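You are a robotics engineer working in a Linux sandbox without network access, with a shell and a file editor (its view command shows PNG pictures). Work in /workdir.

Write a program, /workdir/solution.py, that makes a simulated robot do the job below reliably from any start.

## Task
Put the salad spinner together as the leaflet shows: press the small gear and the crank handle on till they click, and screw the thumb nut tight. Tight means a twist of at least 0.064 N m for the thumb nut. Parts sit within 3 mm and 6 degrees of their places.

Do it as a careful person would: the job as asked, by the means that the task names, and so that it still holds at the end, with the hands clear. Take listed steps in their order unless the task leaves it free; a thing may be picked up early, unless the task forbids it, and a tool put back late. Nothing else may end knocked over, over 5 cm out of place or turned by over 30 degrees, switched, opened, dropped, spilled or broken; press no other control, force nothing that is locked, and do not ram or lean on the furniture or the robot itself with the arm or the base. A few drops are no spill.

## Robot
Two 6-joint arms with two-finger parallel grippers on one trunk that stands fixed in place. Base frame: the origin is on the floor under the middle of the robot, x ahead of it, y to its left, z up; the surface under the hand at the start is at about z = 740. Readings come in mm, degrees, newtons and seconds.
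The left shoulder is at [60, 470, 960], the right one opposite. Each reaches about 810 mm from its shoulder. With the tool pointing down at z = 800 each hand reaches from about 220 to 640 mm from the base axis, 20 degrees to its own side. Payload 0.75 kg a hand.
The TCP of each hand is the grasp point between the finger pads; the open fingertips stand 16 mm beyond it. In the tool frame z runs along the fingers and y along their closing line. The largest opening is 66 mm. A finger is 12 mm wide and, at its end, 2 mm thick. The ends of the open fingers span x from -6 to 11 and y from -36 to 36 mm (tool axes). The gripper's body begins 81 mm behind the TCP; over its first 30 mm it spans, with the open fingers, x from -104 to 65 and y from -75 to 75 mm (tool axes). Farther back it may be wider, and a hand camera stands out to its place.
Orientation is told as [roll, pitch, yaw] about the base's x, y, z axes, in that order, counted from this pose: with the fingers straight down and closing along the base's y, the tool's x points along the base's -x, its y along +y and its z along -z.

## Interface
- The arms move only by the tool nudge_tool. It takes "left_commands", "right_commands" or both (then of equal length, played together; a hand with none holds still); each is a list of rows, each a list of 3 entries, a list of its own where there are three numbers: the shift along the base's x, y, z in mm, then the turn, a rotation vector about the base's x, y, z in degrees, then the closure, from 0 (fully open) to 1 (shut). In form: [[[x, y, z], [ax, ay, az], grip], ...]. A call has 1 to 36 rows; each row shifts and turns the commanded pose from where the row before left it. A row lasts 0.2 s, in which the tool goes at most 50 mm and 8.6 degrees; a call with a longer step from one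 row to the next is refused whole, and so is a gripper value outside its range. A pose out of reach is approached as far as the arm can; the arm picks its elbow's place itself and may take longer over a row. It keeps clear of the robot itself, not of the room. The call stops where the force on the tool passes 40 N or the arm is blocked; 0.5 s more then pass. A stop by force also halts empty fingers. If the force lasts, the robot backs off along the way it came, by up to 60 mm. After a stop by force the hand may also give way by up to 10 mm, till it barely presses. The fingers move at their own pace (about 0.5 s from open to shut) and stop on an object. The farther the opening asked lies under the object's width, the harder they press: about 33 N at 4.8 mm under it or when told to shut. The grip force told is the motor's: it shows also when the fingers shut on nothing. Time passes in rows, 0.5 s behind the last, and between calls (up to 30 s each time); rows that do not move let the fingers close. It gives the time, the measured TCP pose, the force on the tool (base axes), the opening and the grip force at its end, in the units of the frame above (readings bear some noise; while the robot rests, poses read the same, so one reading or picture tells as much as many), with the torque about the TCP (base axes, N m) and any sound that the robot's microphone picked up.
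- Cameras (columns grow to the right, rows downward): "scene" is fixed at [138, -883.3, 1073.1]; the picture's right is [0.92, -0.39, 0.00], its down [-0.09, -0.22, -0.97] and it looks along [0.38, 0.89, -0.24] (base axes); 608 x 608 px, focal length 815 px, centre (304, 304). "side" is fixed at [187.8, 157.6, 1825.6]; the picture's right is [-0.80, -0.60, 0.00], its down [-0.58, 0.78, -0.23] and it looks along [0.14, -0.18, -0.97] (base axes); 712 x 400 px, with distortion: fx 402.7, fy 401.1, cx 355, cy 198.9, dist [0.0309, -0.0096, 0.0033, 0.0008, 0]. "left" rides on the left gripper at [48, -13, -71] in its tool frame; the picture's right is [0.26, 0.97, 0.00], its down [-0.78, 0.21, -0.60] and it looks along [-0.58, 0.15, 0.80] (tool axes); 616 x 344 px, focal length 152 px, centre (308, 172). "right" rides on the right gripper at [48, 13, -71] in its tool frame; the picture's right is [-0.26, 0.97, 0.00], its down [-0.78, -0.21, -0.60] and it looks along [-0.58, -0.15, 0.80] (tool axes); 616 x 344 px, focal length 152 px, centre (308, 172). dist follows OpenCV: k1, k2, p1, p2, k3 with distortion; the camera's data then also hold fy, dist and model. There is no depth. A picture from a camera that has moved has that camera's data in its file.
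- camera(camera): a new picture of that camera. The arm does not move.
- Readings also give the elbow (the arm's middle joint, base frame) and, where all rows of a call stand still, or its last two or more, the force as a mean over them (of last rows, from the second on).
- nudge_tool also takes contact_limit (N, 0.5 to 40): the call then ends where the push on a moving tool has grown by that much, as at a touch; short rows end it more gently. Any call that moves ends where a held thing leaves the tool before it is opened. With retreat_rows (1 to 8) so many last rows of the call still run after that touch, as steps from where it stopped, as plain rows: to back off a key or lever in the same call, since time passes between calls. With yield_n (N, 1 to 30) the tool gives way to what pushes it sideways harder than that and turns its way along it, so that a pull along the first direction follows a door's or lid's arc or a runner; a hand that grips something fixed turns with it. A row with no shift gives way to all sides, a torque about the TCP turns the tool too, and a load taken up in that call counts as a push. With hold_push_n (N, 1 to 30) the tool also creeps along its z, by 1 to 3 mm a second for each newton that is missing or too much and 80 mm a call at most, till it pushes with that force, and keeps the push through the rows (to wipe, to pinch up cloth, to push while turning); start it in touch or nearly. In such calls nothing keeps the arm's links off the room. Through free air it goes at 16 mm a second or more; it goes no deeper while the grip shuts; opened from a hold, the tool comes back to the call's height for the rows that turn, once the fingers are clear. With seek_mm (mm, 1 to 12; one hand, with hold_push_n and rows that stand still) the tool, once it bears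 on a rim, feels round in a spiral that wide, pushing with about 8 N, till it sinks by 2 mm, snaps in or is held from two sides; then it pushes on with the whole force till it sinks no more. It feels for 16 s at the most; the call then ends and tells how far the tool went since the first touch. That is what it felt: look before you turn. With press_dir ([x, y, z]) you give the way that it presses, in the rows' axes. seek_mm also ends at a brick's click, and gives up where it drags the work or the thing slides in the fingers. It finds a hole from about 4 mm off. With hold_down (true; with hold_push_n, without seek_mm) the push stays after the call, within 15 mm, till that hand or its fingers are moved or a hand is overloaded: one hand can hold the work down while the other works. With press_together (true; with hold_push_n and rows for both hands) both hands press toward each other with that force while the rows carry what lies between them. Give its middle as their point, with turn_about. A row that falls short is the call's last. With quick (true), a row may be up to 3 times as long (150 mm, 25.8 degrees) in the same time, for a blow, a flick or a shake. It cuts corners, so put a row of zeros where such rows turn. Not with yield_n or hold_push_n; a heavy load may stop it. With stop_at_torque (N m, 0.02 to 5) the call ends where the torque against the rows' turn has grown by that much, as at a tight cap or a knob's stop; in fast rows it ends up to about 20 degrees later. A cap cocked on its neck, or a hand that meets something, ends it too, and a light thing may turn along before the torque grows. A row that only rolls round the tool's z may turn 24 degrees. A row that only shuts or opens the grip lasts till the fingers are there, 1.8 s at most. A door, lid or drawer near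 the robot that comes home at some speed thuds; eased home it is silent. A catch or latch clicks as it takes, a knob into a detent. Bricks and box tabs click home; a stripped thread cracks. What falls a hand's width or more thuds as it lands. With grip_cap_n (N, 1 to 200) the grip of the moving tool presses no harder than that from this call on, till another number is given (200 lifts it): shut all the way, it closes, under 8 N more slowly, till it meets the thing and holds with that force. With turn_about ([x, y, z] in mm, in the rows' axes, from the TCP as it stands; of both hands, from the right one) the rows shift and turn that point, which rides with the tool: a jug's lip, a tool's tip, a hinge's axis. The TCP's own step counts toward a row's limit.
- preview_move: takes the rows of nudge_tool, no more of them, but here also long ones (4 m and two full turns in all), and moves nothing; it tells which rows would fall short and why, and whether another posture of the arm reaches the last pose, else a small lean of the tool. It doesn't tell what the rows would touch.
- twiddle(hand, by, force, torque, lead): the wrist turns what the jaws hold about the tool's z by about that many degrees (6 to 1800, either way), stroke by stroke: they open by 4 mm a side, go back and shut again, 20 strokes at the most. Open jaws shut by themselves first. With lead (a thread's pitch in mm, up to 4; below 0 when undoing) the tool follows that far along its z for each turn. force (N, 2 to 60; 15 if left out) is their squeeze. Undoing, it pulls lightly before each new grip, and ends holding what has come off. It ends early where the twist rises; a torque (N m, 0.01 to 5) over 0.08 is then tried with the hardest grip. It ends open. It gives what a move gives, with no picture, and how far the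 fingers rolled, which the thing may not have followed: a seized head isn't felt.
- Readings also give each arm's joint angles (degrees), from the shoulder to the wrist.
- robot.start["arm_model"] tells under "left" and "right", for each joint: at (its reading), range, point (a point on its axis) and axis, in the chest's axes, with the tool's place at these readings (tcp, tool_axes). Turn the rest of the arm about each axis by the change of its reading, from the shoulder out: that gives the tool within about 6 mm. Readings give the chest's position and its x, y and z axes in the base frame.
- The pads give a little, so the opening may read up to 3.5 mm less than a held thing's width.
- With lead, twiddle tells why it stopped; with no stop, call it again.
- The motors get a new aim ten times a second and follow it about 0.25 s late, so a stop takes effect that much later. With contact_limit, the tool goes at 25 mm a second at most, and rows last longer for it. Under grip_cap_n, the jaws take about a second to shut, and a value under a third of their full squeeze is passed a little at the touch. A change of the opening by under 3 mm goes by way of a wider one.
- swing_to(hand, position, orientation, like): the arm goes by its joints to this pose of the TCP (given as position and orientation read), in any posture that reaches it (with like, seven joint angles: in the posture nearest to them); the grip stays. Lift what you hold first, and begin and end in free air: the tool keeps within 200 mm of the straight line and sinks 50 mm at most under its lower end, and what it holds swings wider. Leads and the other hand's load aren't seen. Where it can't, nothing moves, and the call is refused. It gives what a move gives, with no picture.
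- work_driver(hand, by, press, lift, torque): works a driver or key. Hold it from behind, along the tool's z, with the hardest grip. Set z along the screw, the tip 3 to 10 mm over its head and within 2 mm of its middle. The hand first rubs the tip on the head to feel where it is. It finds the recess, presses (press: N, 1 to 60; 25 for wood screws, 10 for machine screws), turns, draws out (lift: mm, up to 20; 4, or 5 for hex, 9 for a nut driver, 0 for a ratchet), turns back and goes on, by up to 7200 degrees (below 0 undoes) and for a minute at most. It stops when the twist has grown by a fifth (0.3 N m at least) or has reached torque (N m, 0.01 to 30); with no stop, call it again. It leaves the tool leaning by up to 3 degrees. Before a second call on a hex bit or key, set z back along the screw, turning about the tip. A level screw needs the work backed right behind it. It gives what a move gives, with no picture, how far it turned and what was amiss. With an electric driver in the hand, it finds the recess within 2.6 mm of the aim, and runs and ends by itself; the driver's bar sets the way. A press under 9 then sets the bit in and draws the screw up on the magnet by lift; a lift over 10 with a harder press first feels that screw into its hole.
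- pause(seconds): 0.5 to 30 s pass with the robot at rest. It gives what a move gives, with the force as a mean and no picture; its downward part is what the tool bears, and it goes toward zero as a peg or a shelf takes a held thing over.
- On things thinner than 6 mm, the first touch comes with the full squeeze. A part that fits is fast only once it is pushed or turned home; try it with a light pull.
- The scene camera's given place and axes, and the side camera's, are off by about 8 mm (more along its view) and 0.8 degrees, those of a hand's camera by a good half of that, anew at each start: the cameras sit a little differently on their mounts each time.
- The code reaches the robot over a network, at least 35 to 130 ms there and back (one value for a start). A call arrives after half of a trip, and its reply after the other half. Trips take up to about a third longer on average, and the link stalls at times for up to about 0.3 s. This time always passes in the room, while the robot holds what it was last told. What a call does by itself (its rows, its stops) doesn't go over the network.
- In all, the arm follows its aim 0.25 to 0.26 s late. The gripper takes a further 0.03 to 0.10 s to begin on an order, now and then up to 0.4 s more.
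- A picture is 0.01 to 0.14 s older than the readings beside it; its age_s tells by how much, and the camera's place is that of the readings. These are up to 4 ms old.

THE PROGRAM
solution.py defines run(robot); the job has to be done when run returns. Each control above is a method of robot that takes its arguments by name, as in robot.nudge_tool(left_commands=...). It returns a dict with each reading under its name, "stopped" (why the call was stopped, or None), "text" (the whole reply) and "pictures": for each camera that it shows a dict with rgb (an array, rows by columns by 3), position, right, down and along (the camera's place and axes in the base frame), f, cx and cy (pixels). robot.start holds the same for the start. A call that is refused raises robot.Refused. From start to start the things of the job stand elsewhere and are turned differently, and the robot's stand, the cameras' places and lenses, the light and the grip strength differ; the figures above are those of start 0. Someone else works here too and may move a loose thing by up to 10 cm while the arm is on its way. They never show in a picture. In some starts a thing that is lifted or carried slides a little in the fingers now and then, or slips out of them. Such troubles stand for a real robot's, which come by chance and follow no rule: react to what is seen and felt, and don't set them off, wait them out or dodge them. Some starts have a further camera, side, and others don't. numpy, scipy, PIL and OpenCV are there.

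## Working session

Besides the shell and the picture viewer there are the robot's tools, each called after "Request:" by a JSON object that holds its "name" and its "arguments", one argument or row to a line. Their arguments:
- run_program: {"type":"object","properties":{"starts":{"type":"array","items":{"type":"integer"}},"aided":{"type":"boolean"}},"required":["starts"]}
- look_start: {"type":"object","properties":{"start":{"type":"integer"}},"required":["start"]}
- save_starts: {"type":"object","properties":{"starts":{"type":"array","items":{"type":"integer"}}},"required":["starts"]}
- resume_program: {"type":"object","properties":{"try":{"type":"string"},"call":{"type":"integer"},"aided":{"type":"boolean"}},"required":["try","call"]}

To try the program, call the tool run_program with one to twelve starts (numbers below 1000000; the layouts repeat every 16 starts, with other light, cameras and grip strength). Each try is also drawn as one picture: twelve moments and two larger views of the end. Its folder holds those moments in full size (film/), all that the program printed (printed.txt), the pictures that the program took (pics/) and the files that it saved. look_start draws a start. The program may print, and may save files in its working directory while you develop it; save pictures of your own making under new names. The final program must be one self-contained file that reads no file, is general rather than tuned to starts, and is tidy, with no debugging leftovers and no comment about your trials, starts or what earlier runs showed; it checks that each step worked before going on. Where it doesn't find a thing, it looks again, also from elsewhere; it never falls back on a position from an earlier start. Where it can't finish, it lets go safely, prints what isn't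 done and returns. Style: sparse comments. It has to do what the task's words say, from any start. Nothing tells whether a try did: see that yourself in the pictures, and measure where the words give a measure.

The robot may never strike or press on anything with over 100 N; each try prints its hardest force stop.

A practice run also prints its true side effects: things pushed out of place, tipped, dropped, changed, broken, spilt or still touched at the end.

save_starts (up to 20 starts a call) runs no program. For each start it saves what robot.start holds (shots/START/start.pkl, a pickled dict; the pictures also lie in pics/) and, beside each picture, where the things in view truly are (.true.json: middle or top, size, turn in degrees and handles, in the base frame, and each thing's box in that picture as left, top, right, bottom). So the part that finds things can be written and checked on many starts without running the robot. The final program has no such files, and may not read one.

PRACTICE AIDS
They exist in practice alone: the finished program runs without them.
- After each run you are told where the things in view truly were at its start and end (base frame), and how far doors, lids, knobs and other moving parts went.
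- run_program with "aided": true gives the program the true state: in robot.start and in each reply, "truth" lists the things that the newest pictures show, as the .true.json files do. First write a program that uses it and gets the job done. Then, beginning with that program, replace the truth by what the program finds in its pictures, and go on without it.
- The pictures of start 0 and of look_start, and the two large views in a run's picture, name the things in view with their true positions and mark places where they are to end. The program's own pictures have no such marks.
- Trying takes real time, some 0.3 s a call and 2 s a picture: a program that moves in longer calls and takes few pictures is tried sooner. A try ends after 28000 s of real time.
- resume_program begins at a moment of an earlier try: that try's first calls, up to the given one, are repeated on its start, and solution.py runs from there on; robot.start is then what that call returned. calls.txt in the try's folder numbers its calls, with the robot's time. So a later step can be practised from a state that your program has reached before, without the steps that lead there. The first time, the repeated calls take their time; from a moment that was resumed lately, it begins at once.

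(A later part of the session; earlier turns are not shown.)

```bash
cd /workdir && cat src/50_job.py
```

```text
# ---------------------------------------------------------------- the table

class Table:
    """A map of where the bare top shows and where the trays stand."""

    CORNER, SIZE, STEP = np.array([160.0, -640.0]), (150, 320), 4.0

    def __init__(self, views, parts):
        self.cells = np.dstack([*(np.indices(self.SIZE) * self.STEP + self.CORNER[:, None, None]), np.zeros(self.SIZE)])
        wood = np.max([v.from_above(v.colour("wood") * v.clear(), TABLE, self.CORNER, self.SIZE, self.STEP) for v in views], 0)
        covered = (wood < 0.5) & (self.distance(parts["bowl"].p) > 78)
        self.tray = cv2.morphologyEx(covered.astype(np.uint8), cv2.MORPH_OPEN, np.ones((21, 21), np.uint8))
        self.margin = sum(cv2.distanceTransform(m, cv2.DIST_L2, 5) for m in (self.tray, 1 - self.tray)) * self.STEP
        self.front = min(pose.p[0] - FACES[name][0] for name, pose in parts.items())

    def distance(self, p):
        return np.linalg.norm(self.cells - flat(p), axis=2)

    def cell(self, p):
        return np.unravel_index(np.argmin(self.distance(p)), self.SIZE)

    def height(self, p):
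        return TABLE + 4.0 * self.tray[self.cell(p)]

    def rims(self, p):
        """The trays' rims near p, as upright cylinders: x, y, radius, top."""
        cells = self.cells[(self.tray > 0) & (self.margin <= self.STEP) & (self.distance(p) < 70)]
        return np.c_[cells[:, :2], np.tile([4.0, TABLE + 12], (len(cells), 1))]

    def best(self, cost, what):
        if not np.isfinite(cost.min()):
            raise Failed(f"there is no free place for the {what}")
        p = self.cells[np.unravel_index(np.argmin(cost), self.SIZE)]
        return flat(p, self.height(p))


# ---------------------------------------------------------------- the job

HEIGHTS = {"bowl": 86, "basket": 64, "disc": 44, "lid": 54, "gear": 14, "wheel": 37, "nut": 14, "handle": 30}
WIDTHS = {"basket": 24, "disc": 10.5, "lid": 28, "gear": 31, "wheel": 20.5, "nut": 25.7, "handle": 22}
# how high over a part's underside the fingertips stay
TIPS = {"basket": 14, "disc": 11, "lid": 10.5, "gear": 2, "wheel": 10, "nut": 3.5, "handle": 12}
SMALL = ("gear", "wheel", "nut", "handle")
# what a part goes on, how far off its axis, the heights at which it enters and sits, what it may lack, the push
Seat = namedtuple("Seat", "parent x entry home slack force")
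SEATS = {
    "basket": Seat("bowl", 0, 25, 9, 5.0, 4), "disc": Seat("basket", 0, 64, 58, 3.0, 4),
    "lid": Seat("disc", 0, 44, 13, 3.5, 4), "gear": Seat("lid", 0, 31, 21, 2.5, 16),
    "wheel": Seat("lid", STUD, 54, 21, 3.0, 4), "nut": Seat("wheel", 0, 33, 30, 1.5, 4),
    "handle": Seat("wheel", PIN, 37, 22, 2.5, 16),
}
CLICKS = ("gear", "handle")


def tool_frame(yaw, lean):
    return spin(yaw) @ rot([0, -lean, 0]) @ DOWN


def tool_yaw(R):
    return heading(R[:, 1]) - 90


def clearance(points, cylinders):
    """How near the points come to each of these upright cylinders: x, y, radius, top."""
    sideways = np.linalg.norm(points[:, None, :2] - cylinders[:, :2], axis=2) - cylinders[:, 2]
    return np.maximum(sideways, points[:, None, 2] - cylinders[:, 3]).min(0)


def elbow_room(offset):
    """By how much the gripper clears the spinner and its crank when it picks something at that offset from it."""
    crank = 60 * unit([-0.55, -0.83, 0])
    return np.minimum(np.linalg.norm(offset[..., :2], axis=-1) - 145, np.linalg.norm((offset - crank)[..., :2], axis=-1) - 135)


def gripper_points(width):
    body = np.mgrid[-104:66:13, -75:76:15, -81:-80].reshape(3, -1).T
    camera = np.mgrid[35:66:15, -30:31:15, -62:-61].reshape(3, -1).T
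    fingers = [(a + (b - a) * t) for s in finger_solids(width) for a, b in zip(s[:4], s[4:]) for t in (0, 0.2, 0.5)]
    return np.vstack([body, camera, fingers])


class Job:
    def __init__(self, robot):
        self.link = Link(robot)
        self.arms = {side: Arm(self.link, side) for side in SIDE}
        self.calibration = Calibration(self.arms.values())
        self.parts, self.mounted, self.views, self.doubted = {}, ["bowl"], [], set()
        self.table, self.spot = None, np.array([390.0, 0.0, TABLE])

    @property
    def ceiling(self):
        """The height at which a part or the fingertips pass over everything."""
        return max([TABLE + HEIGHTS["bowl"]] + [pose.p[2] + HEIGHTS[name] for name, pose in self.parts.items()]) + 30

    # ------------------------------------------------------------ looking round

    def park(self, arm):
        rest = np.array([300.0, self.spot[1] + 350.0 * SIDE[arm.side], 1000.0])
        if norm(arm.pose[0] - rest) > 40:
            arm.closure = 0.0
            arm.travel(rest, tool_frame(heading(self.spot - rest), 0), self.ceiling + 40, 45.0)

    def other(self, side):
        return self.arms["left" if side == "right" else "right"]

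    def take(self, side):
        """That arm, with the other one out of its way."""
        self.park(self.other(side))
        return self.arms[side]

    def nearest(self, p):
        return self.take(min(SIDE, key=lambda side: norm(shoulder(side) - p)))

    def lean_for(self, arm, p, reach=REACH):
        """How far the tool has to lean away from the shoulder to get to p."""
        yaw = heading(p - arm.shoulder)
        return next((a for a in range(41) if arm.stretch(p, tool_frame(yaw, a)) < reach), 41)

    def look_from(self, arm, p, height=0.0):
        p = flat(p, max(height, self.ceiling + 10))
        R = tool_frame(heading(p - arm.shoulder), min(self.lean_for(arm, p), 30))
        arm.closure = 0.0
        arm.travel(arm.drawn_in(p, R), R, p[2], 45.0)
        return arm.look()

    def set_up_cameras(self):
        self.views = []
        for side, arm in self.arms.items():
            views = [arm.look()]
            arm.bias += views[0].read[0] - arm.read("position")
            for x in (500, 320):
                arm.travel(np.array([x, 240.0 * SIDE[side], 1000.0]), DOWN, 960.0, 45.0)
                views.append(arm.look())
            arm.lens = calibrate_lens(side, views)
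            for view in views:
                view.place().maps.clear()
            arm.gain = white_balance(views[-1])
            for view in views:
                view.maps.clear()
            self.views += views

    def survey(self):
        self.set_up_cameras()
        self.calibration.sightings, close = [], []
        for view in self.views:
            for name in ("lid", "disc"):
                pose = detect(view, name)
                if pose and pose.score > 0.7:
                    self.calibration.add(view, name, pose, TABLE + 4, name)
        self.calibration.update()
        self.find_in_survey()
        for side, name in (("left", "disc"), ("right", "lid")):
            arm, group = self.take(side), name
            for back in (70, -30):
                p = (self.parts.get(name) or self.search(name)).p
                view = self.look_from(arm, p - back * unit(flat(p - arm.shoulder)))
                pose = detect(view, name, near=p, within=130)
                if pose:
                    group += " moved" * (norm(flat(pose.p - p)) > 18)
                    self.calibration.add(view, name, pose, TABLE + 4, group)
                    self.parts[name] = pose
            close.append(view)
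            self.calibration.update()
        self.find_in_survey()
        for name in FACES:
            if name not in self.parts:
                self.search(name)
        for view in close:
            self.review(view.place(), view.p)
        self.table = Table(self.views, self.parts)

    def taken_up(self, name):
        """Where a loose part can't be, since a large one stands there."""
        return [(pose.p, 85) for other, pose in self.parts.items() if name in SMALL and other not in SMALL]

    def find_in_survey(self):
        for name in FACES:
            found = [(pose.score / (1 + (norm(flat(pose.p - view.eye)) / 400) ** 2), pose) for view in self.views
                     for pose in [detect(view.place(), name, avoid=self.taken_up(name))] if pose]
            if found:
                self.parts[name] = max(found, key=lambda c: c[0])[1]

    def review(self, view, about):
        """Notes where the loose parts round that place have been moved to; tells whether any was."""
        moved = False
        for name, old in self.parts.items():
            if name not in self.mounted + [view.arm.holds] and norm(flat(old.p - about)) < FACES[name][0] + 210:
                pose = detect(view, name, near=old.p, within=115, avoid=self.taken_up(name), known=old.R)
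                if pose and pose.score > 0.4 and norm(flat(pose.p - old.p)) > 35:
                    self.parts[name], moved = pose, True
        return moved

    def level_of(self, name):
        """The height of a mounted part's underside."""
        return TABLE if name == "bowl" else self.level_of(SEATS[name].parent) + SEATS[name].home

    def search(self, name):
        """Looks for the part all over the table, beginning where it was last."""
        places = [np.array([x, y, 0.0]) for y in (-420, -220, 0, 220, 420) for x in (340, 500)]
        last = self.parts[name].p if name in self.parts else places[2]
        levels = [(self.level_of(name), ())] if name in self.mounted else [(TABLE + 2, self.taken_up(name))]
        if "lid" in self.mounted and name not in self.mounted:
            levels.append((self.level_of("lid") + 9, [(self.entry(name), 6)]))
        for place in [last] + sorted(places, key=lambda p: norm(flat(p - last))):
            view = self.look_from(self.nearest(place), place, 920.0)
            for level, avoid in levels:
                pose = detect(view, name, level, place, 260, avoid)
                if pose and (level < TABLE + 15 or norm(flat(pose.p - self.parts["bowl"].p)) < 130):
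                    self.parts[name] = pose
                    return pose
        raise Failed(f"the {name} is nowhere to be seen")

    def inspect(self, arm, name):
        """A close look with the open hand at a part of the spinner; what is mounted is taken to have moved along."""
        for _ in range(3):
            old = self.parts[name].p
            view = self.look_from(self.take(arm.side), old - 15 * unit(flat(old - arm.shoulder)))
            pose = detect(view, name, self.level_of(name), old, 130, known=self.parts[name].R) or self.search(name)
            for other in self.mounted:
                self.parts[other].p = self.parts[other].p + flat(pose.p - old) * (self.parts[other] is not pose)
            self.parts[name] = pose
            if norm(flat(pose.p - old)) < 25:
                return view
        raise Failed(f"the {name} can't be seen from close by")

    # ------------------------------------------------------------ picking up and setting down

    def obstacles(self, name):
        found = [(*pose.p[:2], 92 if other == "bowl" else FACES[other][0] + 3,
                  pose.p[2] + {"lid": 10, "disc": 11, "wheel": 22}.get(other, HEIGHTS[other]))
                 for other, pose in self.parts.items() if other != name]
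        pegs = [(*self.parts[other].at(x)[:2], 6, self.parts[other].p[2] + HEIGHTS[other])
                for other, x in (("disc", 0), ("lid", STUD), ("wheel", PIN)) if other != name]
        return np.array(found + pegs)

    def grasps(self, arm, name, lean):
        """Ways to take the part, as cost and tool's pose. A standing one is taken with at least that lean."""
        pose = self.parts[name]
        if lies(pose):
            for turn, tilt in [(0, -35), *product((0, 180), (0, 15, 30))]:
                R = tool_frame(heading(pose.R[:, 2]) + turn, tilt)
                yield (tilt + 35) * 2, pose.at(0, 23) - R @ [3, 0, 8], R
            return
        middle, span = (heading(-pose.R[:, 0]), 20) if name in ("lid", "wheel") else (heading(pose.p - arm.shoulder), 150)
        for turn, back in product(range(-span, span + 1, 10), (0, 180) if name == "lid" else (0,)):
            for tilt in np.arange(lean, 41, 2.0):
                R = tool_frame(middle + turn + back, tilt)
                low = min((R @ [x, 0, 15.65])[2] for x in (-1, 8.65))
                p = flat(pose.p - R @ [2.5, 0, 10], pose.p[2] + TIPS[name] - low)
                if arm.stretch(p + 40 * UP, R) < REACH:
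                    yield tilt + abs(turn) / span * 3 + back, p, R
                    break

    def plan_grasp(self, arm, name, lean):
        """The cost and the tool's pose of the best grasp."""
        points, best = gripper_points(WIDTHS[name] + 18), (np.inf, None, None)
        obstacles, rims = self.obstacles(name), self.table.rims(self.parts[name].p)
        for cost, p, R in self.grasps(arm, name, lean):
            world, joints = p + points @ R.T, np.abs(arm.inverse(p, R))
            cost += (2 * np.maximum(12 - clearance(world, obstacles), 0).sum() + 5 * max(joints[5] - 160, 0)
                     + 1.5 * np.max(6 - clearance(world, rims), initial=0))
            if arm.stretch(p + 40 * UP, R) < REACH and joints[4] < 118 and cost < best[0]:
                best = cost, p, R
        return best

    def pick(self, arm, name, lean):
        for _ in range(6):
            _, p, R = self.plan_grasp(arm, name, lean)
            if p is None:
                raise Failed(f"the {name} is out of the {arm.side} arm's reach")
            old = flat(self.parts[name].p, footing(self.parts[name]))
            arm.closure = 0.0
            arm.travel(arm.drawn_in(flat(p, max(p[2] + 42, old[2] + HEIGHTS[name] + 28)), R), R,
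                       self.ceiling + 10 if norm(flat(arm.pose[0] - p)) > 25 else 0.0, 40.0)
            pose = detect(arm.look(), name, old[2], old, 120, known=self.parts[name].R)
            if pose is None:
                self.search(name)
                self.take(arm.side)
                continue
            self.parts[name] = pose
            error = footing(pose) - self.table.height(pose.p)
            if name in SMALL and abs(error) < 5:
                pose.p[2] -= error / 2
            _, q, Q = self.plan_grasp(arm, name, lean)
            if q is None or norm(q - p) > 20 or norm(rotvec(Q @ R.T)) > 25:
                continue
            arm.closure = 1 - (WIDTHS[name] + 18) / OPEN
            arm.move(q + 24 * UP, Q)
            if arm.lower(q, Q) or arm.pose[0][2] < q[2] + (3 if name in ("gear", "nut") else 5):
                arm.grip(0)
                if abs(arm.width - WIDTHS[name]) < 4:
                    p, R = arm.pose
                    arm.holds, arm.held = name, Pose(R.T @ (pose.p - p) * [1, 0, 1], R.T @ pose.R)
                    return arm.rise(25, 8.0)
                arm.grip(WIDTHS[name] + 18)
            arm.rise(45)
        raise Failed(f"the {name} could not be gripped")

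    def carry(self, arm, p, Q):
        """Takes the held part over everything to that pose."""
        tool, R = arm.tool_pose(p, Q)
        arm.travel(arm.drawn_in(tool, R), R, tool[2] + max(self.ceiling - p[2], 0), 25.0)

    def level_turn(self, arm, p):
< truncated lines 308-379 >
...ame, 0)
        self.put_aside(arm)

    # ------------------------------------------------------------ making room

    def choose_spot(self):
        """Where on the bare table both arms can work on the spinner."""
        table, bowl = self.table, self.parts["bowl"].p
        cost = sum((np.maximum(table.distance(shoulder(side)) - 560, 0) / scale) ** 2
                   for side, scale in (("left", 40), ("right", 50)))
        cost += sum(0.5 * (elbow_room(self.parts[name].p - table.cells) < 5) for name in SMALL)
        cost += (np.maximum(100 - table.margin, 0) / 18) ** 2 + table.distance(bowl) / 800 + 0.3
        usable = (table.tray == 0) & (table.margin > 82) & (table.cells[..., 0] > max(table.front + 68, 350))
        for name in ("basket", "disc", "lid"):
            usable &= table.distance(self.parts[name].p) > FACES[name][0] + 105
        cost[table.cell(bowl)] -= 0.3
        usable[table.cell(bowl)] = True
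        return table.best(np.where(usable, cost, np.inf), "bowl")

    def move_bowl(self, arm):
        bowl = self.parts["bowl"].p
        out = unit(flat(arm.shoulder - bowl))
        R = rot(np.cross(UP, out) * 11) @ spin(heading(out * SIDE[arm.side]) - 90) @ DOWN
        p = flat(bowl + out * 85.5 - R[:, 0] * 2.5, TABLE + 80)
        arm.closure = 0.45
        arm.travel(p - 45 * R[:, 2], R, 0.0)
        pose = detect(arm.look(), "bowl", TABLE, bowl, 130)
        if pose and norm(flat(pose.p - bowl)) > 12:
            return
        arm.move(p - 15 * R[:, 2], R, 10.0)
        if arm.lower(p, R):
            arm.grip(0)
            if 1.2 < arm.width < 7:
                p, R = arm.pose
                there = p + flat(self.spot - bowl)
                lift = 24 + max((HEIGHTS[name] for name in SMALL for t in np.linspace(0, 1, 9)
                                 if norm(flat(bowl + t * (self.spot - bowl) - self.parts[name].p)) < 105), default=0)
                arm.rise(lift, 8.0)
                arm.travel(there + lift * UP, R, 0.0, 12.0)
                arm.lower(there - 3 * UP, R)
                self.parts["bowl"].p = self.spot.copy()
            arm.grip(30)
        arm.move(arm.pose[0] - 50 * R[:, 2], R, 15.0)

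    def make_room(self):
        """Sets the bowl where both arms reach it, with no small part close by."""
        self.inspect(self.nearest(self.parts["bowl"].p), "bowl")
        self.spot = self.choose_spot()
        for _ in range(5):
            for name in SMALL:
                if elbow_room(self.parts[name].p - self.spot) < 0:
                    self.set_aside(name)
            if norm(flat(self.parts["bowl"].p - self.spot)) < 16:
                return
            arm = self.nearest(self.parts["bowl"].p)
            if self.review(self.inspect(arm, "bowl"), self.spot):
                self.spot = self.choose_spot()
            else:
                self.move_bowl(arm)
                self.inspect(arm, "bowl")
        raise Failed("the bowl could not be set in reach")

    # ------------------------------------------------------------ putting parts on

    def entry(self, name):
        seat = SEATS[name]
        return self.parts[seat.parent].at(seat.x, seat.entry)

    def meshing_turn(self, stud):
        """The wheel's turn that puts its teeth between the gear's, with the crank pointing outward."""
        gear = self.parts["gear"]
        outward = heading(stud - gear.p)
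        return outward + wrap(6 - 0.4 * wrap(heading(gear.R[:, 0]) - outward, 30), 12)

    def bowl_change(self, before):
        """How much of the bowl's foot differs from an earlier picture of the idle hand."""
        now, bowl = before.arm.look(), self.parts["bowl"].p
        foot = np.vstack([turned((r, 0), (r, 20)) for r in range(56, 100, 4)])
        foot = now.pixels(bowl + foot[foot @ unit(flat(now.eye - bowl)) > 15])
        a, b = (np.diff(np.log([view.sample(gaussian_filter(layer, 1) + 15, foot) for layer in np.moveaxis(view.rgb, 2, 0)]), axis=0)
                for view in (before, now))
        return np.mean(np.linalg.norm(a - b - np.median(a - b, 1)[:, None], axis=0) > 0.09)

    def measure(self, arm):
        """Looks at the held part and at what it goes on; gives how high it stands over its seat."""
        view, name = arm.look(), arm.holds
        seat = SEATS[name]
        part, parent = self.measure_held(arm, view), self.parts[seat.parent]
        if name == "handle":
            view.hide(view.hidden + [parent.at(0, 22) + solid for solid in SHAPES["nut"].solids])
        if name in SMALL:
            pose = fit(SHAPES[seat.parent], [view], parent, (6, 3, 2, 1.5), (4, 4, 2), 1.0, 3.0 * (seat.parent == "wheel") + 0.01)
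            if pose.support > 0.35:
                self.parts[seat.parent] = parent = pose
            elif part.p[2] > self.entry(name)[2] + (18 if pose.support > 0.15 else 4):
                raise Failed(f"the {seat.parent} is not where it was")
        gap = part.p[2] - parent.at(seat.x, seat.home)[2]
        if not part.support and (name in SMALL or gap > seat.entry - seat.home) or gap < -6:
            raise Failed(f"the {name} sits askew in the fingers")
        return gap

    def insert(self, arm, name, Q):
        """Brings the held part down on its seat; where it catches, tries again a little to the side."""
        seat = SEATS[name]
        depth, self.link.snapped = seat.entry - seat.home, False
        out = unit(flat(self.entry(name) - arm.shoulder))
        across, stride = np.cross(UP, out), 1.3 if name in SMALL else 3.0
        for a, b in ((0, 0), (0, 0), (1, 0), (-1, 0), (0, 1), (0, -1), (1.5, 1.5), (-1.5, -1.5), (1.5, -1.5), (-1.5, 1.5)):
            target = lambda: self.entry(name) + stride * (a * out + b * across)
            arm.lower(*arm.tool_pose(target() + 8 * UP, Q))
            if self.measure(arm) > depth:
                arm.aim(arm.held.p, target(), 0.55 if name == "nut" else 0.8)
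            arm.dip(max(arm.part_pose().p[2] - target()[2], 0) + 3)
            home = target() - (depth + 5) * UP
            arm.push(*arm.tool_pose(home, Q), 0.0)
            if name in CLICKS and self.link.snapped:
                return
            gap = self.measure(arm)
            if gap < depth - 2 or gap < seat.slack:
                arm.push(*arm.tool_pose(flat(arm.part_pose().p, home[2]), Q), seat.force)
                if name in CLICKS and self.link.snapped:
                    return
                gap = self.measure(arm) if gap > seat.slack else gap
            if gap < seat.slack:
                return
            if name == "wheel" and gap < 13:
                Q = spin(wrap(heading(Q[:, 0]) + 4 - heading(self.entry(name) - self.parts["gear"].p), 12)
                         + heading(self.entry(name) - self.parts["gear"].p))
            arm.rise(max(depth - gap, 0) + (9 if name == "nut" else 16), 5.0)
        raise Failed(f"the {name} does not go on")

    def seated(self, arm, name):
        """Looks whether the part sits in its place."""
        seat = SEATS[name]
        home = self.parts[seat.parent].at(seat.x, seat.home)
        view = self.look_from(arm, home - 15 * unit(flat(home - arm.shoulder)))
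        pose = detect(view, name, home[2], home, 45, known=self.parts[name].R)
        if pose is None:
            return False
        self.parts[name] = pose
        return norm(flat(pose.p - home)) < 7 and pose.p[2] - home[2] < seat.slack + 1.5 and tilt_of(pose.R) < 4

    def press_home(self, arm, name):
        """Presses on the part's top with the shut fingers."""
        if self.seated(arm, name):
            R, top = arm.pose[1], self.parts[name].at(0, HEIGHTS[name])
            p = top - R @ [3.8, 0, 15.65]
            arm.closure = 1.0
            arm.travel(p + 25 * UP, R, 0.0, 15.0)
            arm.lower(p + 4 * UP, R)
            arm.push(p - 8 * UP, R, 28.0, 3.0)
            arm.rise(35)

    def turn_lid(self):
        """Leads the lid round by its stud, if that points away from the right arm."""
        for _ in range(4):
            lid = self.parts["lid"]
            turn = lambda: wrap(heading(shoulder("right") - lid.p) - heading(lid.R[:, 0]))
            if abs(turn()) < 50:
                return
            arm = self.nearest(lid.p)
            self.inspect(arm, "lid")
            lid = self.parts["lid"]
            arc = [lid.p + spin(a) @ lid.R @ [STUD, 0, 46] for a in np.linspace(0, turn(), 13)]
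            R = tool_frame(heading(lid.p - arm.shoulder), max(self.lean_for(arm, p + 30 * UP, REACH - 15) for p in arc))
            arc = arc - R @ [3, 0, 8]
            arm.closure = 0.6
            arm.travel(arc[0] + 25 * UP, R, self.ceiling)
            if arm.lower(arc[0], R):
                arm.grip(0, grip_cap_n=5)
                for p in arc[1:]:
                    arm.move(p, R, 8.0)
                lid.R = spin(turn()) @ lid.R
            arm.grip(26, grip_cap_n=200)
            arm.rise(35)
            self.inspect(arm, "lid")
        raise Failed("the lid could not be turned")

    def put_on(self, name):
        seat = SEATS[name]
        if name == "gear":
            self.turn_lid()
        arm, lean, needed = self.choose_arm(name, self.entry(name))
        if name in SMALL and needed > max(lean + 8, 20):
            self.set_aside(name)
            arm, lean, _ = self.choose_arm(name, self.entry(name))
        view = self.inspect(arm, seat.parent)
        if name == "basket" and norm(flat(self.parts["bowl"].p - self.spot)) > 30:
            self.make_room()
            view = self.inspect(self.take(arm.side), "bowl")
        if name == "wheel":
            self.parts["gear"] = detect(view, "gear", self.level_of("gear"), self.parts["lid"].p, 20) or self.parts["gear"]
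        before = None if name in SMALL else self.other(arm.side).look()
        target = self.entry(name)
        self.pick(arm, name, self.lean_for(arm, target + 35 * UP, REACH - 15))
        if lies(self.parts[name]):
            raise Failed(f"the {name} has fallen over")
        Q = spin(self.meshing_turn(target)) if name == "wheel" else self.level_turn(arm, target)
        self.carry(arm, target + 25 * UP if name in SMALL else flat(target, self.ceiling), Q)
        self.measure(arm)
        if before and name not in self.doubted and self.bowl_change(before) > 0.16:
            self.doubted.add(name)
            raise Failed("the spinner seems to have been moved")
        self.insert(arm, name, Q)
        self.release(arm)
        if name in CLICKS and not self.link.snapped:
            self.press_home(arm, name)
        if not self.seated(arm, name) and not (name in CLICKS and self.link.snapped):
            raise Failed(f"the {name} is not in its place")
        self.mounted.append(name)

    # ------------------------------------------------------------ the thumb nut

    def find_nut(self, view):
        wheel = self.parts["wheel"]
        nut = detect(view, "nut", min(self.parts["nut"].p[2], wheel.p[2] + 27), wheel.p, 40)
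        if nut is None:
            raise Failed("the nut is not on the stud")
        self.parts["nut"] = nut
        return flat(nut.p, wheel.p[2] + 43)

    def turn_till_tight(self, arm, free):
        """Small turns at the thread's end, bearing down so that the spinner stays put. free is the idle torque."""
        arm.grip(0, grip_cap_n=20)
        p, R = arm.pose
        arm.move(p - 4 * UP, R)
        twists = [0.0, 0.0]
        while len(twists) < 14 and arm.twist < 170 and sum(twists[-2:]) < 0.32 and twists[-1] < 0.22:
            arm.roll(2.5)
            twists.append(arm.read("torque")[2] - free)
        arm.send([arm.joints])
        return max(twists) > 0.22 or sorted(twists)[-3] > 0.11 or sum(twists[-2:]) > 0.32

    def screw_nut(self):
        arm = self.nearest(self.parts["nut"].p)
        arm.reset_command()
        p = self.find_nut(self.inspect(arm, "wheel"))
        R = tool_frame(heading(p - arm.shoulder) + 150, 0)
        arm.closure = 1 - 38 / OPEN
        arm.travel(p + 35 * UP, R, 0.0)
        if not arm.lower(p + UP, R):
            raise Failed("the fingers don't get round the nut")
        arm.send([arm.joints])
        free, tight = [0.0], False
        for _ in range(14):
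            arm.grip(0, grip_cap_n=15)
            if abs(arm.width - WIDTHS["nut"]) > 2.5:
                break
            stopped = arm.roll(150 - arm.twist, 20.0, stop_at_torque=0.08)
            free += [] if stopped else [arm.read("torque")[2]]
            arm.grip(37)
            if stopped:
                arm.roll(min(100 - arm.twist, 0))
                p = self.find_nut(arm.look())
                arm.aim(np.zeros(3), flat(p, arm.pose[0][2]), 1.2)
                tight = self.turn_till_tight(arm, np.median(free))
                if tight:
                    break
                arm.grip(37)
            miss = p - arm.pose[0]
            arm.play_rows([(0.6 * miss * (np.abs(miss) > [1.5, 1.5, 2.0]), np.zeros(3))])
            arm.roll(-150 - arm.twist)
        arm.grip(38, grip_cap_n=200)
        arm.rise(35)
        self.find_nut(self.inspect(arm, "wheel"))
        if not tight or self.parts["nut"].p[2] - self.parts["wheel"].p[2] > 26.5:
            raise Failed("the nut is not tight")

    # ------------------------------------------------------------ the whole job

    def let_go(self):
        """Sets down what a hand still holds, and draws the hands up."""
        for arm in self.arms.values():
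            name = arm.holds
            if name and arm.width > 0.5 * WIDTHS[name]:
                arm.rise(max(self.ceiling - arm.part_pose().p[2], 0), 8.0)
                self.put_aside(arm)
            elif arm.pose[0][2] < self.ceiling - 10:
                arm.grip(min(arm.width + 14, OPEN), grip_cap_n=200)
                arm.rise(self.ceiling + 10 - arm.pose[0][2])
            arm.holds = None

    def attempt(self, step, tries=6):
        for _ in range(tries):
            try:
                self.let_go()
                step()
                return True
            except Failed as trouble:
                print(f"Trouble: {trouble}.")
        return False

    def steps(self):
        put = lambda name: lambda: self.put_on(name)
        return [("find the parts", self.survey), ("set the bowl in reach", self.make_room),
                ("put the basket in", put("basket")), ("put the drive disc on", put("disc")),
                ("put the lid on", put("lid")), ("press the small gear on", put("gear")),
                ("put the crank wheel on", put("wheel")), ("put the thumb nut on", put("nut")),
                ("screw the thumb nut tight", self.screw_nut), ("press the crank handle on", put("handle"))]

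    def clear_hands(self):
        for arm in self.arms.values():
            self.park(arm)


def run(robot):
    job = Job(robot)
    steps = job.steps()
    while steps and job.attempt(steps[0][1]):
        steps.pop(0)
    job.attempt(job.clear_hands)
    print("Not done: " + "; ".join(words for words, _ in steps) if steps else "The salad spinner is put together.")
```

```bash
cd /workdir && cat src/40_arm.py && cat build.py && cat x11.py
```

```text
# ---------------------------------------------------------------- the arms

STIFFNESS = 4.0  # N m per degree, shoulder and elbow
REACH = 585.0  # shoulder to wrist, with the elbow still a little bent
OPEN = 66.0


class Link:
    """The robot, its latest readings and what its microphone has picked up."""

    def __init__(self, robot):
        self.robot, self.reading, self.snapped = robot, robot.start, False

    def call(self, name, **arguments):
        try:
            reply = getattr(self.robot, name)(**arguments)
        except self.robot.Refused as refusal:
            raise Failed(f"{name} was refused: {refusal}")
        if "clock" in reply:
            self.reading = reply
        self.snapped |= "snap" in str(reply.get("heard"))
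        return reply


class Arm:
    """Poses are true ones: the joints' readings plus the offsets that the pictures have shown."""

    def __init__(self, link, side):
        self.link, self.side, self.shoulder = link, side, shoulder(side)
        self.offset, self.lead, self.bias = np.zeros(6), np.zeros(6), np.zeros(3)
        self.lens, self.gain = mount(side), np.ones(3)
        self.closure, self.holds, self.held, self.command = 0.0, None, None, DOWN

    def read(self, name):
        return np.asarray(self.link.reading[f"{self.side}_{name}"], float)

    @property
    def joints(self):
        R = Rotation.from_euler("xyz", self.read("orientation"), degrees=True).as_matrix() @ DOWN
        return inverse(self.side, self.read("position"), R)

    @property
    def pose(self):
        return self.forward(self.joints)

    @property
    def width(self):
        return float(self.read("gripper_width"))

    @property
    def twist(self):
        return -SIDE[self.side] * self.joints[5]

    def forward(self, q):
        return forward(self.side, q + self.offset)

    def inverse(self, p, R):
        return inverse(self.side, p, R) - self.offset

    def stretch(self, p, R):
        return norm(p - 200 * R[:, 2] - self.shoulder)

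    def drawn_in(self, p, R):
        """The nearest place at that height which is in reach."""
        wrist = p - 200 * R[:, 2] - self.shoulder
        return p - unit(flat(wrist)) * max(0.0, norm(wrist[:2]) - np.sqrt(REACH ** 2 - wrist[2] ** 2))

    def look(self):
        return View(self, self.link.call("camera", camera=self.side)["pictures"][self.side], self.width)

    def play_rows(self, rows, **limits):
        """Plays rows of (shift, turn) and keeps track of the commanded orientation."""
        for i in range(0, len(rows), 36):
            batch = [[list(map(float, shift)), list(map(float, turn)), self.closure] for shift, turn in rows[i:i + 36]]
            stopped = self.link.call("nudge_tool", **{f"{self.side}_commands": batch}, **limits)["stopped"]
            if stopped:
                self.lead, self.command = np.zeros(6), forward(self.side, self.joints)[1]
                return stopped
            for _, turn, _ in batch:
                self.command = rot(turn) @ self.command
        return None

    def roll(self, angle, step=23.0, **limits):
        """Turns the last joint alone."""
        count = int(abs(angle) / step) + 1
        return self.play_rows([(np.zeros(3), self.command[:, 2] * angle / count)] * count, **limits)

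    def send(self, path):
        """Commands these joint angles, one row each."""
        poses = [forward(self.side, q) for q in [self.joints + self.lead, *path]]
        rows = []
        for (p0, R0), (p1, R1) in zip(poses, poses[1:]):
            shift, turn = p1 - p0, rotvec(R1 @ R0.T)
            parts = int(max(norm(shift) / 48, norm(turn) / 8.4)) + 1
            rows += [(shift / parts, turn / parts)] * parts
        stopped = self.play_rows(rows)
        if not stopped:
            self.lead = path[-1] - self.joints
        return stopped

    def play(self):
        """How many degrees friction holds each joint behind its command."""
        p, R = self.pose
        return np.array([0.15, 0.13 + 0.0016 * norm(flat(p - 200 * R[:, 2] - self.shoulder)), 0.38, 0.1, 0.17, 0.1])

    def move(self, p, R, step=30.0):
        """A straight move, with each joint's command leading it by its play."""
        p0, start, play = self.pose[0], self.joints, self.play()
        change = self.inverse(p, R) - start
        count = int(max(norm(p - p0) / step, np.abs(change).max() / 6.5)) + 1
        last, lead, way, path = start, np.clip(self.lead, -play, play), np.zeros(6), []
        for t in np.arange(1, count + 1) / count:
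            q = self.inverse(p0 + (p - p0) * t, self.forward(start + change * t)[1])
            way = np.where(np.abs(q - last) > 0.04 / count, np.sign(q - last), way)
            lead = np.where(way != 0, way * play, lead * 0.8)
            path.append(q + lead)
            last = q
        stopped = self.send(path)
        if not stopped:
            play = self.play()
            moved = ((self.joints - start) * way > 0.1) | (np.abs(change) > 2)
            self.lead = np.where(moved, way * play, np.clip(self.lead, -play, play))
        return stopped

    def turn_joints(self, change):
        """Turns single joints; the others keep their commands."""
        play, start = self.play(), self.joints
        stopped = self.send([start + change + np.where(change == 0, np.clip(self.lead, -play, play), np.sign(change) * play)])
        self.lead = np.where((self.joints - start) * np.sign(change) > 0.1, np.sign(change) * play, np.clip(self.lead, -play, play))
        return stopped

    def lever(self, point):
        """How far a point of the tool moves for each degree of each joint."""
        q = self.joints
        places = [p + R @ point for p, R in map(self.forward, [q, *(q + 0.01 * np.eye(6))])]
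        return 100 * (np.array(places[1:]) - places[0])

    def lower(self, p, R):
        """Comes down on the pose in shrinking steps, so that the big joints don't reverse. False if it is blocked."""
        short = False
        for _ in range(6):
            z = self.pose[0][2]
            gap = z - p[2]
            if gap < 1.5 and norm(flat(self.pose[0] - p)) < 2.5:
                break
            step = 0.6 * gap if gap > 7 else gap
            if self.move(flat(p, z - step), R, 12.0):
                return False
            again, short = short, z - self.pose[0][2] < 0.7 * step - 3
            if short and again or self.read("ft_force")[2] > (7 if short else 12):
                return False
        return True

    def rise(self, height, step=10.0):
        p, R = self.pose
        self.travel(self.drawn_in(p + height * UP, R), R, 0.0, step)

    def reset_command(self):
        """Rises a little by a call that sets the command itself, so that the command is known exactly."""
        p, R = forward(self.side, self.joints)
        p = self.drawn_in(p + 30 * UP, R)
        angles = Rotation.from_matrix(R @ DOWN).as_euler("xyz", degrees=True)
        self.link.call("swing_to", hand=self.side, position=p.tolist(), orientation=angles.tolist(),
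                       like=self.read("joint angles").tolist())
        self.lead, self.command = np.zeros(6), R

    def aim(self, point, target, tolerance):
        """Swings the wrist until the shoulder alone would bring that point of the tool down on the target."""
        for _ in range(int(4 / tolerance)):
            p, R = self.pose
            lever, miss = self.lever(point), target - p - R @ point
            miss -= lever[1] * miss[2] / lever[1, 2]
            change = np.linalg.solve(lever[3:5, :2].T, miss[:2])
            change *= np.abs(change) * np.linalg.norm(lever[3:5, :2], axis=1) > tolerance
            if not change.any():
                break
            self.turn_joints(np.r_[0, 0, 0, np.clip(change, -1, 1), 0])

    def dip(self, depth):
        return self.turn_joints(np.eye(6)[1] * depth / -self.lever(np.zeros(3))[1, 2])

    def travel(self, p, R, height, step=35.0):
        """Up to that height, across, and down to the pose."""
        p0, R0 = self.pose
        legs = [(flat(p0, height), R0)] if p0[2] < height - 8 else []
        legs += [(flat(p, height), R)] if p[2] < height - 8 else []
        for q, Q in [(self.drawn_in(*leg), leg[1]) for leg in legs] + [(p, R)]:
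            if self.move(q, Q, step):
                raise Failed(f"the {self.side} arm was stopped on its way")

    def grip(self, width, **limits):
        self.closure = float(np.clip(1 - width / OPEN, 0, 1))
        self.play_rows([(np.zeros(3), np.zeros(3))] * 2, **limits)

    def push(self, p, R, force, step=4.0):
        """Goes down to the pose; where it is blocked it presses with up to that force. Gives the height left.

        The shoulder and elbow lead by what an upright force bends them, so nothing is dragged sideways.
        """
        load, play = 0.0, self.play()
        for _ in range(40):
            z, q = self.pose[0][2], self.joints
            if z < p[2] + 0.7:
                break
            change = self.inverse(flat(p, max(z - step, p[2])), R) - q
            bend = -np.degrees(self.lever(np.zeros(3))[:, 2]) * [0, 1, 1, 0, 0, 0] * load / 1000 / STIFFNESS
            lead = np.where(np.abs(change) > 0.15, np.sign(change) * play, np.clip(self.lead, -play, play))
            if self.send([q + change + np.r_[lead[0], play[1], lead[2:]] + bend]):
                break
            sunk = z - self.pose[0][2]
            if self.link.snapped:
                force = 0.0
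            if sunk < 0.8:
                if load >= force:
                    break
                load = min(load + 4.0, force)
            elif sunk > 0.7 * step:
                load = max(load - 8.0, 0.0)
        left = self.pose[0][2] - p[2]
        self.send([self.joints])
        return left

    def part_pose(self):
        p, R = self.pose
        return Pose(p + R @ self.held.p, R @ self.held.R)

    def tool_pose(self, p, R):
        """The tool's pose that brings the held part to this pose."""
        tool = R @ self.held.R.T
        return p - tool @ self.held.p, tool


class Calibration:
    """Finds the joints' offsets from round parts that lie level, at a known height, and are seen more than once."""

    def __init__(self, arms):
        self.arms, self.sightings = list(arms), []

    def add(self, view, name, pose, height, group):
        pose = fit(SHAPES[name], [view], pose, (3, 2, 1.5), (50, 50, 50), 20.0)
        if pose.support < 0.8 or pose.count < 60:
            return
        spread = np.linalg.inv(pose.info)[:5, :5] * 0.7 + np.diag([0.5, 0.5, 0.7, 0.2, 0.2]) ** 2
        self.sightings.append((view.arm, inverse(view.arm.side, *view.read), view.R.T @ (pose.p - view.p),
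                               view.R.T @ pose.R[:, 2], np.linalg.cholesky(np.linalg.inv(spread)).T, height, group))

    def update(self):
        groups = list({s[-1]: 0 for s in self.sightings})

        def seen(x):
            for arm, q, p, axis, weight, height, group in self.sightings:
                tool_p, tool_R = forward(arm.side, q + x[:12].reshape(2, 6)[self.arms.index(arm)])
                yield tool_p + tool_R @ p, np.degrees(tool_R @ axis), weight, height, groups.index(group)

        def misses(x):
            return np.concatenate([weight @ np.r_[p - flat(x[12 + 2 * i:], height), -axis[1], axis[0]]
                                   for p, axis, weight, height, i in seen(x)])

        if not groups:
            return
        x = np.concatenate([arm.offset for arm in self.arms])
        x = np.concatenate([x] + [np.median([s[0][:2] for s in seen(x) if s[-1] == i], 0) for i in range(len(groups))])
        usual = np.tile([0.9, 1.0, 1.5, 2.2, 2.2, 2.5], 2)
        for scale in (8.0, 2.0):
            x, _ = solve(misses, x, scale, lambda v: v[:12] / usual, steps=3)
        for arm, offset in zip(self.arms, x[:12].reshape(2, 6)):
            arm.offset = offset
import sys,glob,pickle,base64
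# usage: build.py [exp.py [run tag]]   (no args: final program)
src=''.join(open(f).read() for f in sorted(glob.glob('/workdir/src/*.py')))
if len(sys.argv)>1:
    src+=open('/workdir/hook.py').read()
    blob=None
    if len(sys.argv)>2:
        d=pickle.load(open(glob.glob(f'/workdir/runs/{sys.argv[2]}*/log.pkl')[0],'rb')); b=d['states'][sys.argv[3]]; print('resume at call',pickle.loads(b)['call']); blob=base64.b64encode(b).decode()
    src+=f'\nSTATE={blob!r}\n'+open(sys.argv[1]).read()
open('/workdir/solution.py','w').write(src); compile(src,'s','exec')
def run(robot):
    for t in robot.start.get('truth', []): TRUTH[t['name'].split()[-1]] = t
    j=Job(robot)
    if STATE: restore(j,STATE)
    try: go(j)
    except Exception: print(traceback.format_exc()); _print('CRASH')
    dump()
_carry, _grasps, DONE = Job.carry, Job.grasps, set()
def carry(j, arm, p, Q):
    name = arm.holds
    if name in DROPS and name not in DONE and traceback.extract_stack()[-2].name == 'put_on':
        DONE.add(name); rng = j.rng
        tool, R = arm.tool_pose(p, Q); p0, R0 = arm.pose; z = tool[2] + max(j.ceiling - p[2], 0)
        d = unit(flat(tool - p0)); L = norm(flat(tool - p0)); s = DROPS[name](rng, L)
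        R1 = rot(rotvec(R @ R0.T) * s / L) @ R0
        if name == 'handle' and TOPPLE: R1 = rot(toward(rng.uniform(0, 360)) * 35) @ R1; z = 830
        arm.travel(arm.drawn_in(flat(p0 + d * max(s - 30, 0), z), R1), R1, z, 25.0)
        j.link.call('nudge_tool', **{arm.side + '_commands': [[list(map(float, d * 10)), [0, 0, 0], g] for g in (1, 1 - (WIDTHS[name] + 1) / 66, 0.3, 0.3)]})
        arm.grip(0); j.link.call('pause', seconds=1.0)
        print(f'Trouble INJECT {name} at {s:.0f}/{L:.0f} -> {tr(name)}')
        raise Failed('injected')
    return _carry(j, arm, p, Q)
Job.carry = carry
def grasps(j, arm, name, lean):
    return [g for g in _grasps(j, arm, name, lean) if name != 'lid' or not REVERSE or g[0] >= 180]
Job.grasps = grasps
after(Job, 'turn_lid', lambda j, r: f'{ps(j.parts["lid"])} {tr("lid")}')
after(Job, 'put_aside', lambda j, r, arm: f'{ori_s(arm)} {ps(j.parts["handle"])} {tr("handle")}')
def go(j):
    j.rng = np.random.default_rng(int(abs(j.link.reading['right_position'][0] * 10 + j.link.reading['left_ft_force'][0] * 1000)))
    whole(j)
REVERSE, TOPPLE = True, True
DROPS = {n: (lambda rng, L: rng.uniform(0, max(L - 125, 1))) for n in ('wheel', 'handle')}
```

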